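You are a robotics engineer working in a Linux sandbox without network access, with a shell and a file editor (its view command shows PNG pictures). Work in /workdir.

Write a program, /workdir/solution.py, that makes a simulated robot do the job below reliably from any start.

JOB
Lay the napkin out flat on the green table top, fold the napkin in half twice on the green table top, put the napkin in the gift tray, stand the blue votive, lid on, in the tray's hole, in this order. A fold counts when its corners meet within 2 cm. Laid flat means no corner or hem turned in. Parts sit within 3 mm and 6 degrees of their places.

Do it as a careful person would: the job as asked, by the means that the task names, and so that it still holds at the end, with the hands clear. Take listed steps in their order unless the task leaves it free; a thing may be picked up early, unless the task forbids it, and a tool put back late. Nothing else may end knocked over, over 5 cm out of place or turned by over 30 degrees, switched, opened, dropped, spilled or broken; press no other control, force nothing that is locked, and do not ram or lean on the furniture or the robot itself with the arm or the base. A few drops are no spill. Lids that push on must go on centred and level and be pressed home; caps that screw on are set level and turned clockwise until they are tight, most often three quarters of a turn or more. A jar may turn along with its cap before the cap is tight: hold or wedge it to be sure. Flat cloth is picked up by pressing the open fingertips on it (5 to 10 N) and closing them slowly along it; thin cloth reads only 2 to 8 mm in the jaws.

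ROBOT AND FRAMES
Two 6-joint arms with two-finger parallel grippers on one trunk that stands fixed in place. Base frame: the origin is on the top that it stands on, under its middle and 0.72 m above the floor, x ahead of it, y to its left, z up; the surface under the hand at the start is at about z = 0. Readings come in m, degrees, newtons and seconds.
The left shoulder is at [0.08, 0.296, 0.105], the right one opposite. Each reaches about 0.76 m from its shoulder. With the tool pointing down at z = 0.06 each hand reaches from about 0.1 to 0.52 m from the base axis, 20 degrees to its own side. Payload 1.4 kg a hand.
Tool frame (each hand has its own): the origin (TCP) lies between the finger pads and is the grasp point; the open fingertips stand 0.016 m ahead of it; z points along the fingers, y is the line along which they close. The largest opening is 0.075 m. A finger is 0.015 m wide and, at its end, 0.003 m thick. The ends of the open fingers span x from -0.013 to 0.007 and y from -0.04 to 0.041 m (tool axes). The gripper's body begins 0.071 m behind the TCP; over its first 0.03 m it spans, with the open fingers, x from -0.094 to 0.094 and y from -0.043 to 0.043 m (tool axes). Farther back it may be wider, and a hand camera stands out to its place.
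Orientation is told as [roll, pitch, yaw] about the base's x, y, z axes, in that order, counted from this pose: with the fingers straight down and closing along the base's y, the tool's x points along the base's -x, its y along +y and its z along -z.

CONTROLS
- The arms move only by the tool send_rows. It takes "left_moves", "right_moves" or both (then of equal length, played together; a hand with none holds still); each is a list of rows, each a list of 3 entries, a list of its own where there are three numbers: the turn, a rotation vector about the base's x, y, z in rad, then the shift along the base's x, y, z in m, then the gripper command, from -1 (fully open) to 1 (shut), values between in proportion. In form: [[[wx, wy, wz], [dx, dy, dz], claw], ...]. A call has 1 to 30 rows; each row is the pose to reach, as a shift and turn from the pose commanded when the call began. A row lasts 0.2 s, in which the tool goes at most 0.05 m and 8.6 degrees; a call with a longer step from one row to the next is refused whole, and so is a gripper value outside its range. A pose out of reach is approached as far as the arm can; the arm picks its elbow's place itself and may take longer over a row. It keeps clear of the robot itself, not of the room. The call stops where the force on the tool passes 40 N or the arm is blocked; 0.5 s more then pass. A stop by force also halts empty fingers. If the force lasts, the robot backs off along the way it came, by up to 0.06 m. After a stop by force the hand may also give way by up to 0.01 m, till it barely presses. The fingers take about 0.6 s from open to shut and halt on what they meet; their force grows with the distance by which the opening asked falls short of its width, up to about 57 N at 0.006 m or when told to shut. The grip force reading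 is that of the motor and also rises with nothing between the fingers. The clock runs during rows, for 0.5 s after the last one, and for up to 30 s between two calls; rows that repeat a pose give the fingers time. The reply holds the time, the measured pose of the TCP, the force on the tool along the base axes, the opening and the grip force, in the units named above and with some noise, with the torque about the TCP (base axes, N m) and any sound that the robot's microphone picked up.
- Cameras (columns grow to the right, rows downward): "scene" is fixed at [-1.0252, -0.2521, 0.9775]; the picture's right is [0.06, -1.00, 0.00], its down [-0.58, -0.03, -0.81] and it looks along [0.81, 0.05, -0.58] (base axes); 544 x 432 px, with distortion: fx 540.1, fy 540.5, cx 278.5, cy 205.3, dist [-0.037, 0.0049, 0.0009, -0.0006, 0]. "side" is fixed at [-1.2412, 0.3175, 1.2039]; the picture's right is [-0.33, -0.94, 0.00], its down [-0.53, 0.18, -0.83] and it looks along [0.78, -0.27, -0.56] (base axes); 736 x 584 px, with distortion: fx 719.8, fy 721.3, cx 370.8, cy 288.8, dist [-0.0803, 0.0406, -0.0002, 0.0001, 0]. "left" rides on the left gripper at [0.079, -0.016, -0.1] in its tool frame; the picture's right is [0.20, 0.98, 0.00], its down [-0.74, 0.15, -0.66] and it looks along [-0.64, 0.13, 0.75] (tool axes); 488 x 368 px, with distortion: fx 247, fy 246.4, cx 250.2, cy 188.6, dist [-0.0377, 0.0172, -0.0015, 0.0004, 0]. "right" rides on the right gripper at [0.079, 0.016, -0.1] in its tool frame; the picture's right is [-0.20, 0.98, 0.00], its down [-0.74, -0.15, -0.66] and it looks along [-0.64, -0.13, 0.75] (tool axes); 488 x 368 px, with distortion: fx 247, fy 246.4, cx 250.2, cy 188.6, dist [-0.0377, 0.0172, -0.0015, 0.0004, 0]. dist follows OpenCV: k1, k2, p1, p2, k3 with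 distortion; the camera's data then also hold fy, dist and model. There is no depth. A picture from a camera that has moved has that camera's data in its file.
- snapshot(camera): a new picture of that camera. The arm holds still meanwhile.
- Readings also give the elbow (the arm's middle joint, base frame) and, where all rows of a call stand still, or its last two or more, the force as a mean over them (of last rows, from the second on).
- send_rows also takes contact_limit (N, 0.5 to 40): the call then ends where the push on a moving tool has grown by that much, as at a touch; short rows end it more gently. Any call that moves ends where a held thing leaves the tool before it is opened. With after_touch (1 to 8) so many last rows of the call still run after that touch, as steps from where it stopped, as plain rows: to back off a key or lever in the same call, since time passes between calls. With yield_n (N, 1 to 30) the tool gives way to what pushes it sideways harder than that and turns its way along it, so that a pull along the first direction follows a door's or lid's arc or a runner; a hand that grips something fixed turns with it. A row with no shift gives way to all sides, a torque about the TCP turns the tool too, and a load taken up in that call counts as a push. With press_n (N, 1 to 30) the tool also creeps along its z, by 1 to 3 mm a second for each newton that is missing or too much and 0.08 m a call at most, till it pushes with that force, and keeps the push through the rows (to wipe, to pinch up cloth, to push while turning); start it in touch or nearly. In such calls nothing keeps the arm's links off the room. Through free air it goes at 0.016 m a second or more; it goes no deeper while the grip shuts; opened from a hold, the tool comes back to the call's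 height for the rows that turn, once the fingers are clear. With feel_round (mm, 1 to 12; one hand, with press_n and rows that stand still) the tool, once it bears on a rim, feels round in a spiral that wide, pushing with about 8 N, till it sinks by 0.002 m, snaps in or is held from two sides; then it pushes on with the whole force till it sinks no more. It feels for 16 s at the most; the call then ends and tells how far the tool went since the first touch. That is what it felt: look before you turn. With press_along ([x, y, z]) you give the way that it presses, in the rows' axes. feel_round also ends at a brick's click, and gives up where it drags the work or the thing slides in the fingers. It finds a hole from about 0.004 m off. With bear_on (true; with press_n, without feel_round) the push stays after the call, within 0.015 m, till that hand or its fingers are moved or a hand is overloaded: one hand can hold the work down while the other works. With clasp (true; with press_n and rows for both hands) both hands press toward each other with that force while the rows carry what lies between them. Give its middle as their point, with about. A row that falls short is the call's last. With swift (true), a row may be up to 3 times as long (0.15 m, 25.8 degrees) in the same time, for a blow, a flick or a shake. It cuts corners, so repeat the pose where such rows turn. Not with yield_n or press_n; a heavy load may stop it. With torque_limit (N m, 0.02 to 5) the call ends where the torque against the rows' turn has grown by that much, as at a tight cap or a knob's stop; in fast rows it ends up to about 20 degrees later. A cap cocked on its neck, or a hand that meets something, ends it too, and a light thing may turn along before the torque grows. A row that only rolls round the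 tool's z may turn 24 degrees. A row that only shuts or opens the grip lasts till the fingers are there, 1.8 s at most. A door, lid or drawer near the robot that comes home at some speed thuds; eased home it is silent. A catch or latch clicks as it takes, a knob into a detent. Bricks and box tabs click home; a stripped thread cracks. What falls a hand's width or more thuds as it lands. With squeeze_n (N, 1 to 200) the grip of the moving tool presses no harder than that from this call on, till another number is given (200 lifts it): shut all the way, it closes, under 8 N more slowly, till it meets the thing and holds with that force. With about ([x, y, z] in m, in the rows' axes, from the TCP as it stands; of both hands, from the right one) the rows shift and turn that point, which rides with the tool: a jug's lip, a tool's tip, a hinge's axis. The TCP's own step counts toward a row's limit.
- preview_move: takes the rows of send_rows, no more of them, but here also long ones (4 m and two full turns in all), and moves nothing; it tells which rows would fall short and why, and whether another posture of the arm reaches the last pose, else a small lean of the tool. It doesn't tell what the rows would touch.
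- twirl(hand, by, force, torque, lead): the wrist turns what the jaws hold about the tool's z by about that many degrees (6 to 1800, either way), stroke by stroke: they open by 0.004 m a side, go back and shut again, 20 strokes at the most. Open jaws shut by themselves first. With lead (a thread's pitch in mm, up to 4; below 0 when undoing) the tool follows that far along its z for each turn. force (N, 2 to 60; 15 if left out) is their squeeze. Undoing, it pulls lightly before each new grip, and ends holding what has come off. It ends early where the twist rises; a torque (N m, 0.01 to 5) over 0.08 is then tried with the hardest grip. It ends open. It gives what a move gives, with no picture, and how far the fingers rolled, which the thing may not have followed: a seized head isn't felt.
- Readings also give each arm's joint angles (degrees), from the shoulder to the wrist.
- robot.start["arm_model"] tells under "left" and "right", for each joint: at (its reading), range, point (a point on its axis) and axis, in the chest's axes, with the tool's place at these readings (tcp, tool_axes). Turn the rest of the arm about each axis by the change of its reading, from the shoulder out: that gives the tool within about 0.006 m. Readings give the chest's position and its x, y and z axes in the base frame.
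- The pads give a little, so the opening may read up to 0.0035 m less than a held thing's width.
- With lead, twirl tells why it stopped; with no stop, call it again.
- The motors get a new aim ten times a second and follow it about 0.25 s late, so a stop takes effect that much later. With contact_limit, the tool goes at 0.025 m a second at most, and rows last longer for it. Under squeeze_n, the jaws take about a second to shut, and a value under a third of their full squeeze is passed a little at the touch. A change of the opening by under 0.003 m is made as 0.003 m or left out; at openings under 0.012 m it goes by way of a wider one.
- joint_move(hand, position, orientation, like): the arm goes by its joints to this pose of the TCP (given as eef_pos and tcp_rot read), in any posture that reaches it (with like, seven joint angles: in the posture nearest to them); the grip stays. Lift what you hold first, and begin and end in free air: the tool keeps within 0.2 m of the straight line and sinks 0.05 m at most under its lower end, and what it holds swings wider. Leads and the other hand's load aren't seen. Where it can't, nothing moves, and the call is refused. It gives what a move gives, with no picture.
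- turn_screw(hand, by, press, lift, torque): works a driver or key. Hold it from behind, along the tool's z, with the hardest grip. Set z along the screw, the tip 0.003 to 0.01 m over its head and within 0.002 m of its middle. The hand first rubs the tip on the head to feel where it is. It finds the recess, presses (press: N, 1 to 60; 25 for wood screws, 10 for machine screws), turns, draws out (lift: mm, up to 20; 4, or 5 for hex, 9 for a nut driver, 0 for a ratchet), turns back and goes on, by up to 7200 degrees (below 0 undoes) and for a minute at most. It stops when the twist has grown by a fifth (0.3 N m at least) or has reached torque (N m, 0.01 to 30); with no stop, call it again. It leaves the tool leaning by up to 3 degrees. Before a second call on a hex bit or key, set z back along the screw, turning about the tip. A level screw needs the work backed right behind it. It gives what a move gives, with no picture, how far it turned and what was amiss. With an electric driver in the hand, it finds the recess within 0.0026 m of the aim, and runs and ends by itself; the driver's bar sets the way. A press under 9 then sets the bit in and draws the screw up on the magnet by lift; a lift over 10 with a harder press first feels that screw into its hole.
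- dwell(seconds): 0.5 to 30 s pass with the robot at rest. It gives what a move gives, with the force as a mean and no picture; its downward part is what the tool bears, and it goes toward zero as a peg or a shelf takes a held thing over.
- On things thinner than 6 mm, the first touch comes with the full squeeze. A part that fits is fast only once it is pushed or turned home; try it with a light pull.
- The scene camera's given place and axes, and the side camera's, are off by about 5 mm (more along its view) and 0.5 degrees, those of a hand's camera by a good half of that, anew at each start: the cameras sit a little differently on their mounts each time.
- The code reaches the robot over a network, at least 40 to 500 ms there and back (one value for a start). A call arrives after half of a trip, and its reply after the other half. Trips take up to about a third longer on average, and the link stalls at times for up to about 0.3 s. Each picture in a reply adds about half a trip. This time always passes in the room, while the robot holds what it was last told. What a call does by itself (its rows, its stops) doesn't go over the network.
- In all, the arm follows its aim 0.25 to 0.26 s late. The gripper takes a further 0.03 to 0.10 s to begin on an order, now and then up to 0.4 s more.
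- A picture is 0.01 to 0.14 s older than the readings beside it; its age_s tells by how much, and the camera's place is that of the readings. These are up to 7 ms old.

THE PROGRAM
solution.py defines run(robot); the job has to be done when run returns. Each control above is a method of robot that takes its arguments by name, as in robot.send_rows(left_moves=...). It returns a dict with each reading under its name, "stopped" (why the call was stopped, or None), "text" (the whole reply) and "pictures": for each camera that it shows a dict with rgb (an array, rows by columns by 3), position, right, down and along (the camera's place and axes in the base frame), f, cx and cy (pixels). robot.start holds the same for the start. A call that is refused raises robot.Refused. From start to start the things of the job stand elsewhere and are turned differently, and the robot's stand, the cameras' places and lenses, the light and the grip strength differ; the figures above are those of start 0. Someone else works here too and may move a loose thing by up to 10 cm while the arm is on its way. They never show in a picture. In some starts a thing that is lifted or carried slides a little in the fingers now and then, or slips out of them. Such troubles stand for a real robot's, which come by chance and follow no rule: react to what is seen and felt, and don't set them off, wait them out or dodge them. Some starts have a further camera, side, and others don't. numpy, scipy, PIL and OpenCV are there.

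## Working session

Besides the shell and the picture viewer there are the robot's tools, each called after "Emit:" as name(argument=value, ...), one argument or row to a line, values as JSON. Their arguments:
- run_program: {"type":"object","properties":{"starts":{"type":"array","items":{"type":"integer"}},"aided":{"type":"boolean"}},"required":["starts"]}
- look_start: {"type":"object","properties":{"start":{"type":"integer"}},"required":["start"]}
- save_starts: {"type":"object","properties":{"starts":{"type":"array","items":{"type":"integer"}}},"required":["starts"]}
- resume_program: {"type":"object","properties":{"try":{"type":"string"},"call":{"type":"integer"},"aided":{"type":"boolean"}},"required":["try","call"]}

Start 0 reads:
clock: 0.0
left_eef_pos: [0.2995, 0.2422, 0.1328]
left_tcp_rot: [-0.3, 0.1, -0.1]
left_force: [-1.3, 0.4, -1.0]
left_wrist_torque: [0.06, -0.01, 0.0]
left_opening: 0.075
left_gripper_force: 0.1
left_joint angles: [11.4, 3.8, 0.0, 98.9, 77.3, 89.7, 11.3]
left_elbow: [0.0969, 0.293, 0.368]
right_eef_pos: [0.2381, -0.4617, 0.1302]
right_tcp_rot: [0.0, 0.0, -0.2]
right_force: [-1.3, 0.4, -1.5]
right_wrist_torque: [-0.02, -0.02, 0.0]
right_opening: 0.075
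right_gripper_force: 0.1
right_joint angles: [-36.1, 0.6, 0.0, 102.8, 76.6, 90.0, -35.9]
right_elbow: [0.078, -0.313, 0.3689]
chest position: [-0.0001, -0.0, 0.105]
chest axes: [[1.0, 0.0, 0.0], [0.0, 1.0, 0.0], [0.0, 0.0, 1.0]]
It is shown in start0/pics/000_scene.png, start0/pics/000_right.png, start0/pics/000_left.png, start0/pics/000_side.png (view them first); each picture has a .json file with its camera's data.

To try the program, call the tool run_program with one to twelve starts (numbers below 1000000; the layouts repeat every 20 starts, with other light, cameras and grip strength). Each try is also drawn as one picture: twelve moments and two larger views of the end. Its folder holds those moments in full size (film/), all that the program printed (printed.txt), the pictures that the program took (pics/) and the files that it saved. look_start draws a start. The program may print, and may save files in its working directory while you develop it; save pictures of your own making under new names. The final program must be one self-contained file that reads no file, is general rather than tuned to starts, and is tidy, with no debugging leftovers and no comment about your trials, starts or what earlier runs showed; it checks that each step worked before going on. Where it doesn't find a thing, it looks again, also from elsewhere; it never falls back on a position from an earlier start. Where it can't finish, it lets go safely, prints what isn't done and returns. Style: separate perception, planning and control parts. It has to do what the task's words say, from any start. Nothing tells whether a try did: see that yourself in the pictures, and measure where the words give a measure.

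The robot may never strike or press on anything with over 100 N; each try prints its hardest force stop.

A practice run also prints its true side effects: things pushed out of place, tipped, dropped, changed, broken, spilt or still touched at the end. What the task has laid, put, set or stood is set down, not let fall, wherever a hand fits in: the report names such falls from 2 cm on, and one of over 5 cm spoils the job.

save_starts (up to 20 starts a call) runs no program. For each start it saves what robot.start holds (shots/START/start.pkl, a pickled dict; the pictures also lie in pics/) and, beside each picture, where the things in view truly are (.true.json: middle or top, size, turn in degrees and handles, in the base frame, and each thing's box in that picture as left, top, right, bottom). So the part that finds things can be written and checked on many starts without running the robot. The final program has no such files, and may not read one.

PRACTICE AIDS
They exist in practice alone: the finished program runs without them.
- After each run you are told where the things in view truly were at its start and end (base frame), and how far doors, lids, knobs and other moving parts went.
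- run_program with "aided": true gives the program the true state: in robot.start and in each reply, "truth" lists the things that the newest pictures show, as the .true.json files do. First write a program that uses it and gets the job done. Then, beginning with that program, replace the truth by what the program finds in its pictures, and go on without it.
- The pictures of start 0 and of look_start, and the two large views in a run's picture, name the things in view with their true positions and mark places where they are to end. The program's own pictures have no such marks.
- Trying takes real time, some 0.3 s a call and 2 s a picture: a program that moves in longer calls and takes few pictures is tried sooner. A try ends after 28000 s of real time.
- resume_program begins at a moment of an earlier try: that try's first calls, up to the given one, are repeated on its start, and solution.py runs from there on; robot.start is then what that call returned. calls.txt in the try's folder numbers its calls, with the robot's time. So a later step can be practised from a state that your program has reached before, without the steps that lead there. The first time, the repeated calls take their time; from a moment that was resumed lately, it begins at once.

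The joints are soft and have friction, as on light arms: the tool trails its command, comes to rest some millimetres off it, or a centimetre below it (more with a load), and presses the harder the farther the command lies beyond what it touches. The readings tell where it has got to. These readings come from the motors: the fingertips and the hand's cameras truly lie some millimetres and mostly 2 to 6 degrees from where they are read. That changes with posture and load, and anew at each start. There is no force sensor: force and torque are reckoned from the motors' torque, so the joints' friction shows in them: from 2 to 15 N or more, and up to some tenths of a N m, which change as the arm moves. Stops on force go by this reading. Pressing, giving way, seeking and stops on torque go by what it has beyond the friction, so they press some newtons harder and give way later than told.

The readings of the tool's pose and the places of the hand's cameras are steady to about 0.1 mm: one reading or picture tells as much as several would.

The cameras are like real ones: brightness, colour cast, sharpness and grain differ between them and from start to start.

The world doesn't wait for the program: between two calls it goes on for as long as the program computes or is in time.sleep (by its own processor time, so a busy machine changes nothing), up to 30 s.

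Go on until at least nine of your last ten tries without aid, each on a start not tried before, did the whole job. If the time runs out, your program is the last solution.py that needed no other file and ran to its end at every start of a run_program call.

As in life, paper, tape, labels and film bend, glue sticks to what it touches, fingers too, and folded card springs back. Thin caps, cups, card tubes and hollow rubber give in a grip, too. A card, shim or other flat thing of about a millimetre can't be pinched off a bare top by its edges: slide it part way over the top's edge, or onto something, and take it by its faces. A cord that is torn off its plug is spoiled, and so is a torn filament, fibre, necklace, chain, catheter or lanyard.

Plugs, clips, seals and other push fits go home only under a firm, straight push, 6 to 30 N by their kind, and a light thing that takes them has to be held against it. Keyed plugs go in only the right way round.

```bash
cd /workdir; ls -laR . | head -50; nproc; free -g; python3 -c "import numpy, scipy, cv2, PIL; print(numpy.__version__, scipy.__version__, cv2.__version__, PIL.__version__)"; python3 --version
```

```text
.:
total 16
drwxr-xr-x  4 agent agent 4096 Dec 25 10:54 .
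drwxr-xr-x 22 root  root  4096 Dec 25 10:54 ..
drwxr-xr-x  2 agent agent 4096 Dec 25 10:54 pics
drwxr-xr-x  3 agent agent 4096 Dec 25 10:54 start0

./pics:
total 8
drwxr-xr-x 2 agent agent 4096 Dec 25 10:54 .
drwxr-xr-x 4 agent agent 4096 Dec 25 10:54 ..

./start0:
total 12
drwxr-xr-x 3 agent agent 4096 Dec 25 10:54 .
drwxr-xr-x 4 agent agent 4096 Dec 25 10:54 ..
drwxr-xr-x 2 agent agent 4096 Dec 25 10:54 pics

./start0/pics:
total 1384
drwxr-xr-x 2 agent agent   4096 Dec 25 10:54 .
drwxr-xr-x 3 agent agent   4096 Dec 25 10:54 ..
-rw-r--r-- 1 agent agent    278 Jan  1  1970 000_left.json
-rw-r--r-- 1 agent agent 176091 Jan  1  1970 000_left.png
-rw-r--r-- 1 agent agent    277 Jan  1  1970 000_right.json
-rw-r--r-- 1 agent agent 229333 Jan  1  1970 000_right.png
-rw-r--r-- 1 agent agent    278 Jan  1  1970 000_scene.json
-rw-r--r-- 1 agent agent 330894 Jan  1  1970 000_scene.png
-rw-r--r-- 1 agent agent    278 Jan  1  1970 000_side.json
-rw-r--r-- 1 agent agent 655144 Jan  1  1970 000_side.png
2
               total        used        free      shared  buff/cache   available
Mem:               3           0           3           0           0           3
Swap:              0           0           0
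2.3.5 1.16.1 4.12.0 12.3.0
Python 3.13.15
```

View /workdir/start0/pics/000_scene.png

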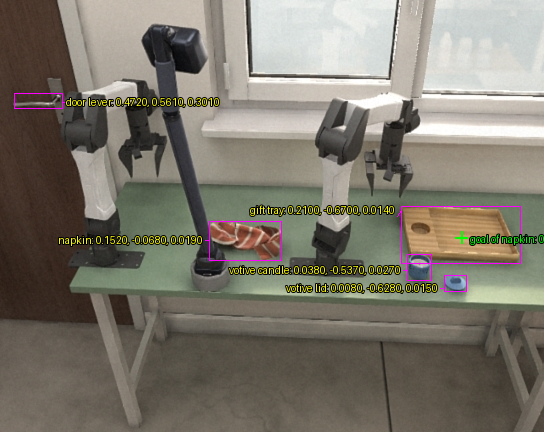

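View /workdir/start0/pics/000_side.png

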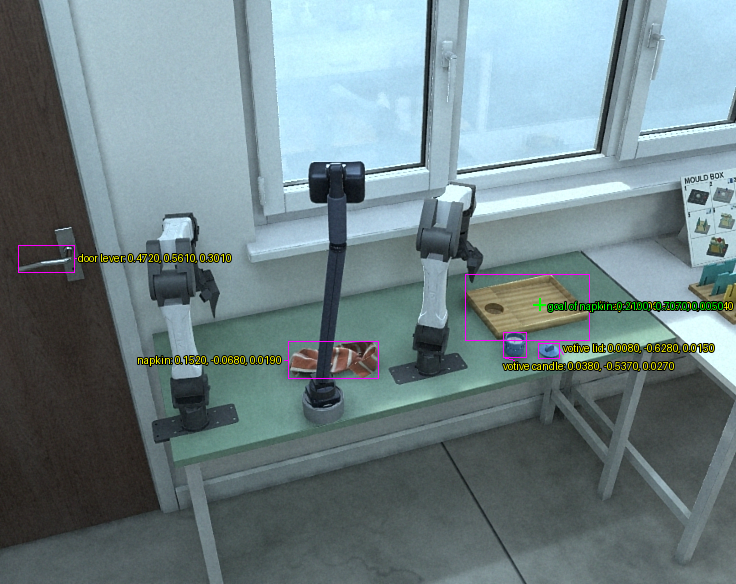

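View /workdir/start0/pics/000_left.png

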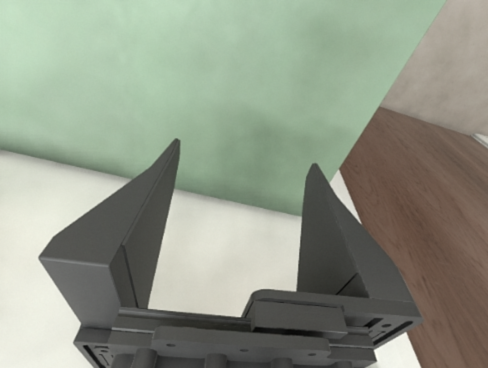

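View /workdir/start0/pics/000_right.png

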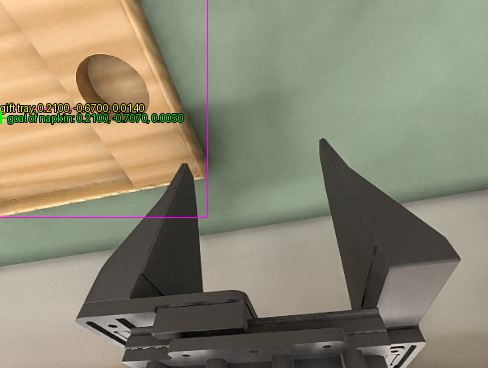

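Emit:
save_starts(
  starts=[0,1,2,3,4,5,6,7,8,9,10,11,12,13,14,15,16,17,18,19],
)

```text
shots/0: start.pkl, pics/000_scene.true.json, pics/000_right.true.json, pics/000_left.true.json, pics/000_side.true.json
shots/1: start.pkl, pics/000_scene.true.json, pics/000_right.true.json, pics/000_left.true.json, pics/000_side.true.json
shots/2: start.pkl, pics/000_scene.true.json, pics/000_right.true.json, pics/000_left.true.json, pics/000_side.true.json
shots/3: start.pkl, pics/000_scene.true.json, pics/000_right.true.json, pics/000_left.true.json, pics/000_side.true.json
shots/4: start.pkl, pics/000_scene.true.json, pics/000_right.true.json, pics/000_left.true.json, pics/000_side.true.json
shots/5: start.pkl, pics/000_scene.true.json, pics/000_right.true.json, pics/000_left.true.json, pics/000_side.true.json
shots/6: start.pkl, pics/000_scene.true.json, pics/000_right.true.json, pics/000_left.true.json, pics/000_side.true.json
shots/7: start.pkl, pics/000_scene.true.json, pics/000_right.true.json, pics/000_left.true.json, pics/000_side.true.json
shots/8: start.pkl, pics/000_scene.true.json, pics/000_right.true.json, pics/000_left.true.json, pics/000_side.true.json
shots/9: start.pkl, pics/000_scene.true.json, pics/000_right.true.json, pics/000_left.true.json, pics/000_side.true.json
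shots/10: start.pkl, pics/000_scene.true.json, pics/000_right.true.json, pics/000_left.true.json, pics/000_side.true.json
shots/11: start.pkl, pics/000_scene.true.json, pics/000_right.true.json, pics/000_left.true.json, pics/000_side.true.json
shots/12: start.pkl, pics/000_scene.true.json, pics/000_right.true.json, pics/000_left.true.json, pics/000_side.true.json
shots/13: start.pkl, pics/000_scene.true.json, pics/000_right.true.json, pics/000_left.true.json, pics/000_side.true.json
shots/14: start.pkl, pics/000_scene.true.json, pics/000_right.true.json, pics/000_left.true.json, pics/000_side.true.json
shots/15: start.pkl, pics/000_scene.true.json, pics/000_right.true.json, pics/000_left.true.json, pics/000_side.true.json
shots/16: start.pkl, pics/000_scene.true.json, pics/000_right.true.json, pics/000_left.true.json, pics/000_side.true.json
shots/17: start.pkl, pics/000_scene.true.json, pics/000_right.true.json, pics/000_left.true.json, pics/000_side.true.json
shots/18: start.pkl, pics/000_scene.true.json, pics/000_right.true.json, pics/000_left.true.json, pics/000_side.true.json
shots/19: start.pkl, pics/000_scene.true.json, pics/000_right.true.json, pics/000_left.true.json, pics/000_side.true.json
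```

```bash
cd /workdir; cat start0/pics/*.json; ls -R shots | head -40
```

```text
{"position": [0.2204, 0.2263, 0.2334], "right": [-0.1995, 0.9799, -0.0039], "down": [0.7409, 0.1535, 0.6538], "along": [0.6413, 0.1275, -0.7566], "f": 247.0, "cx": 250.2, "cy": 188.6, "fy": 246.4, "dist": [-0.0377, 0.0172, -0.0015, 0.0004, 0], "model": "radial", "age_s": 0.102}{"position": [0.159, -0.4455, 0.2306], "right": [0.2066, 0.9784, 0.0001], "down": [0.7384, -0.156, 0.6559], "along": [0.6418, -0.1355, -0.7547], "f": 247.0, "cx": 250.2, "cy": 188.6, "fy": 246.4, "dist": [-0.0377, 0.0172, -0.0015, 0.0004, 0], "model": "radial", "age_s": 0.106}{"position": [-1.0252, -0.2521, 0.9775], "right": [0.0585, -0.9983, 0.0], "down": [-0.5795, -0.0339, -0.8143], "along": [0.8129, 0.0476, -0.5805], "f": 540.1, "cx": 278.5, "cy": 205.3, "fy": 540.5, "dist": [-0.037, 0.0049, 0.0009, -0.0006, 0], "model": "radial", "age_s": 0.091}{"position": [-1.2412, 0.3175, 1.2039], "right": [-0.3292, -0.9443, 0.0], "down": [-0.5254, 0.1832, -0.8309], "along": [0.7846, -0.2735, -0.5564], "f": 719.8, "cx": 370.8, "cy": 288.8, "fy": 721.3, "dist": [-0.0803, 0.0406, -0.0002, 0.0001, 0], "model": "radial", "age_s": 0.11}shots:
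0
1
10
11
12
13
14
15
16
17
18
19
2
3
4
5
6
7
8
9

shots/0:
pics
start.pkl

shots/0/pics:
000_left.json
000_left.png
000_left.true.json
000_right.json
000_right.png
000_right.true.json
000_scene.json
000_scene.png
000_scene.true.json
000_side.json
000_side.png
000_side.true.json
```

```bash
cd /workdir; cat shots/0/pics/000_scene.true.json; echo; cat shots/0/pics/000_right.true.json; echo; python3 -c "
import pickle
d=pickle.load(open('shots/0/start.pkl','rb'))
for k,v in d.items():
    if k=='pictures':
        for c,p in v.items(): print(c,{a:(b if a!='rgb' else b.shape) for a,b in p.items()})
    else: print(k,repr(v))
"
```

```text
{"time_s": 0.0, "things": [{"name": "napkin", "centre": [0.152, -0.068, 0.019], "corners": [[0.091, -0.169, 0.031], [0.175, -0.161, 0.016], [0.192, 0.036, 0.006], [0.147, 0.044, 0.019]], "top_z": 0.072, "own_corners": [[0.138, 0.032, 0.001], [0.22, -0.03, 0.001], [0.109, -0.098, 0.022], [0.199, -0.034, 0.025]], "lies_open": 0.21, "box": [209, 221, 281, 260]}, {"name": "gift tray", "top": [0.21, -0.707, 0.005], "size": [0.202, 0.196], "yaw": 90.0}, {"name": "votive candle", "centre": [0.038, -0.537, 0.027], "size": [0.054, 0.054, 0.054], "yaw": 33.0, "tilt": 0, "foot_top_z": [0.0, 0.054], "box": [407, 254, 431, 280]}, {"name": "votive lid", "centre": [0.008, -0.628, 0.015], "size": [0.054, 0.054, 0.03], "yaw": 96.0, "tilt": 0, "foot_top_z": [0.0, 0.03], "box": [444, 275, 466, 291]}, {"name": "gift tray", "centre": [0.21, -0.67, 0.014], "size": [0.29, 0.21, 0.028], "yaw": -90.0, "tilt": 0, "foot_top_z": [0.0, 0.028], "box": [401, 206, 520, 263]}, {"name": "door lever", "centre": [0.472, 0.561, 0.301], "handles": [[0.394, 0.592, 0.302]], "moves": "turns", "axis": [-1.0, 0.0, 0.0], "pivot": [0.452, 0.522, 0.3], "now": -0.0, "shut_open": [0.0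, 40.0], "box": [14, 93, 62, 108]}]}
{"time_s": 0.0, "things": [{"name": "napkin", "centre": [0.152, -0.068, 0.019], "corners": [[0.091, -0.169, 0.031], [0.175, -0.161, 0.016], [0.192, 0.036, 0.006], [0.147, 0.044, 0.019]], "top_z": 0.072, "own_corners": [[0.138, 0.032, 0.001], [0.22, -0.03, 0.001], [0.109, -0.098, 0.022], [0.199, -0.034, 0.025]], "lies_open": 0.21}, {"name": "gift tray", "top": [0.21, -0.707, 0.005], "size": [0.202, 0.196], "yaw": 90.0}, {"name": "votive candle", "centre": [0.038, -0.537, 0.027], "size": [0.054, 0.054, 0.054], "yaw": 33.0, "tilt": 0, "foot_top_z": [0.0, 0.054]}, {"name": "votive lid", "centre": [0.008, -0.628, 0.015], "size": [0.054, 0.054, 0.03], "yaw": 96.0, "tilt": 0, "foot_top_z": [0.0, 0.03]}, {"name": "gift tray", "centre": [0.21, -0.67, 0.014], "size": [0.29, 0.21, 0.028], "yaw": -90.0, "tilt": 0, "foot_top_z": [0.0, 0.028], "box": [-3, -5, 207, 217]}, {"name": "door lever", "centre": [0.472, 0.561, 0.301], "handles": [[0.394, 0.592, 0.302]], "moves": "turns", "axis": [-1.0, 0.0, 0.0], "pivot": [0.452, 0.522, 0.3], "now": -0.0, "shut_open": [0.0, 40.0]}]}
stopped None
text 'clock: 0.0\nleft_eef_pos: [0.2995, 0.2422, 0.1328]\nleft_tcp_rot: [-0.3, 0.1, -0.1]\nleft_force: [-1.3, 0.4, -1.0]\nleft_wrist_torque: [0.06, -0.01, 0.0]\nleft_opening: 0.075\nleft_gripper_force: 0.1\nleft_joint angles: [11.4, 3.8, 0.0, 98.9, 77.3, 89.7, 11.3]\nleft_elbow: [0.0969, 0.293, 0.368]\nright_eef_pos: [0.2381, -0.4617, 0.1302]\nright_tcp_rot: [0.0, 0.0, -0.2]\nright_force: [-1.3, 0.4, -1.5]\nright_wrist_torque: [-0.02, -0.02, 0.0]\nright_opening: 0.075\nright_gripper_force: 0.1\nright_joint angles: [-36.1, 0.6, 0.0, 102.8, 76.6, 90.0, -35.9]\nright_elbow: [0.078, -0.313, 0.3689]\nchest position: [-0.0001, -0.0, 0.105]\nchest axes: [[1.0, 0.0, 0.0], [0.0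, 1.0, 0.0], [0.0, 0.0, 1.0]]'
clock 0.0
left_eef_pos [0.2995, 0.2422, 0.1328]
left_tcp_rot [-0.3, 0.1, -0.1]
left_force [-1.3, 0.4, -1.0]
left_wrist_torque [0.06, -0.01, 0.0]
left_opening 0.075
left_gripper_force 0.1
left_joint angles [11.4, 3.8, 0.0, 98.9, 77.3, 89.7, 11.3]
left_elbow [0.0969, 0.293, 0.368]
right_eef_pos [0.2381, -0.4617, 0.1302]
right_tcp_rot [0.0, 0.0, -0.2]
right_force [-1.3, 0.4, -1.5]
right_wrist_torque [-0.02, -0.02, 0.0]
right_opening 0.075
right_gripper_force 0.1
right_joint angles [-36.1, 0.6, 0.0, 102.8, 76.6, 90.0, -35.9]
right_elbow [0.078, -0.313, 0.3689]
chest position [-0.0001, -0.0, 0.105]
chest axes [[1.0, 0.0, 0.0], [0.0, 1.0, 0.0], [0.0, 0.0, 1.0]]
scene {'position': array([-1.0252, -0.2521,  0.9775]), 'right': array([ 0.0585, -0.9983,  0.    ]), 'down': array([-0.5795, -0.0339, -0.8143]), 'along': array([ 0.8129,  0.0476, -0.5805]), 'f': 540.1, 'cx': 278.5, 'cy': 205.3, 'fy': 540.5, 'dist': array([-0.037 ,  0.0049,  0.0009, -0.0006,  0.    ]), 'model': 'radial', 'age_s': 0.091, 'rgb': (432, 544, 3)}
right {'position': array([ 0.159 , -0.4455,  0.2306]), 'right': array([2.066e-01, 9.784e-01, 1.000e-04]), 'down': array([ 0.7384, -0.156 ,  0.6559]), 'along': array([ 0.6418, -0.1355, -0.7547]), 'f': 247.0, 'cx': 250.2, 'cy': 188.6, 'fy': 246.4, 'dist': array([-0.0377,  0.0172, -0.0015,  0.0004,  0.    ]), 'model': 'radial', 'age_s': 0.106, 'rgb': (368, 488, 3)}
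left {'position': array([0.2204, 0.2263, 0.2334]), 'right': array([-0.1995,  0.9799, -0.0039]), 'down': array([0.7409, 0.1535, 0.6538]), 'along': array([ 0.6413,  0.1275, -0.7566]), 'f': 247.0, 'cx': 250.2, 'cy': 188.6, 'fy': 246.4, 'dist': array([-0.0377,  0.0172, -0.0015,  0.0004,  0.    ]), 'model': 'radial', 'age_s': 0.102, 'rgb': (368, 488, 3)}
side {'position': array([-1.2412,  0.3175,  1.2039]), 'right': array([-0.3292, -0.9443,  0.    ]), 'down': array([-0.5254,  0.1832, -0.8309]), 'along': array([ 0.7846, -0.2735, -0.5564]), 'f': 719.8, 'cx': 370.8, 'cy': 288.8, 'fy': 721.3, 'dist': array([-0.0803,  0.0406, -0.0002,  0.0001,  0.    ]), 'model': 'radial', 'age_s': 0.11, 'rgb': (584, 736, 3)}
arm_model {'left': {'at': [11.41, 3.85, 0.0, 98.9, 77.34, 89.72, 11.26], 'range': [[-148.0, 173.0], [-88.0, 118.0], [0.0, 0.0], [2.0, 175.0], [-88.0, 88.0], [2.0, 178.0], [-118.0, 118.0]], 'point': [[0.06, 0.3, -0.0409], [0.0796, 0.296, 0.0], [0.0796, 0.296, 0.0], [0.097, 0.2925, 0.2634], [0.3442, 0.2426, 0.2679], [0.3828, 0.2349, 0.1938], [0.344, 0.2425, 0.1586]], 'axis': [[0.0, 0.0, -1.0], [0.1978, 0.9803, 0.0], [0.0, 0.0, 0.0], [0.1978, 0.9803, 0.0], [0.1978, 0.9803, 0.0], [0.9803, -0.1978, -0.0016], [0.0026, 0.0045, 1.0]], 'slides': [False, False, False, False, False, False, False], 'tcp': [0.2996, 0.2421, 0.0277], 'tool_axes': [[-1.0, 0.0026, 0.0025], [0.0026, 1.0, -0.0046], [-0.0026, -0.0045, -1.0]]}, 'right': {'at': [-36.07, 0.58, 0.0, 102.82, 76.62, 90.02, -35.91], 'range': [[-148.0, 173.0], [-88.0, 118.0], [0.0, 0.0], [2.0, 175.0], [-88.0, 88.0], [2.0, 178.0], [-118.0, 118.0]], 'point': [[0.06, -0.3, -0.0409], [0.0762, -0.3118, 0.0], [0.0762, -0.3118, 0.0], [0.0783, -0.3133, 0.264], [0.2822, -0.4618, 0.2656], [0.3141, -0.4851, 0.1916], [0.2821, -0.4618, 0.1563]], 'axis':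 [[0.0, 0.0, 1.0], [0.5888, 0.8083, 0.0], [0.0, 0.0, 0.0], [0.5888, 0.8083, 0.0], [0.5888, 0.8083, 0.0], [-0.8083, 0.5888, 0.0004], [-0.0005, 0.0, -1.0]], 'slides': [False, False, False, False, False, False, False], 'tcp': [0.2381, -0.4617, 0.0253], 'tool_axes': [[-1.0, 0.0028, 0.0005], [0.0028, 1.0, 0.0], [-0.0005, 0.0, -1.0]]}}
```

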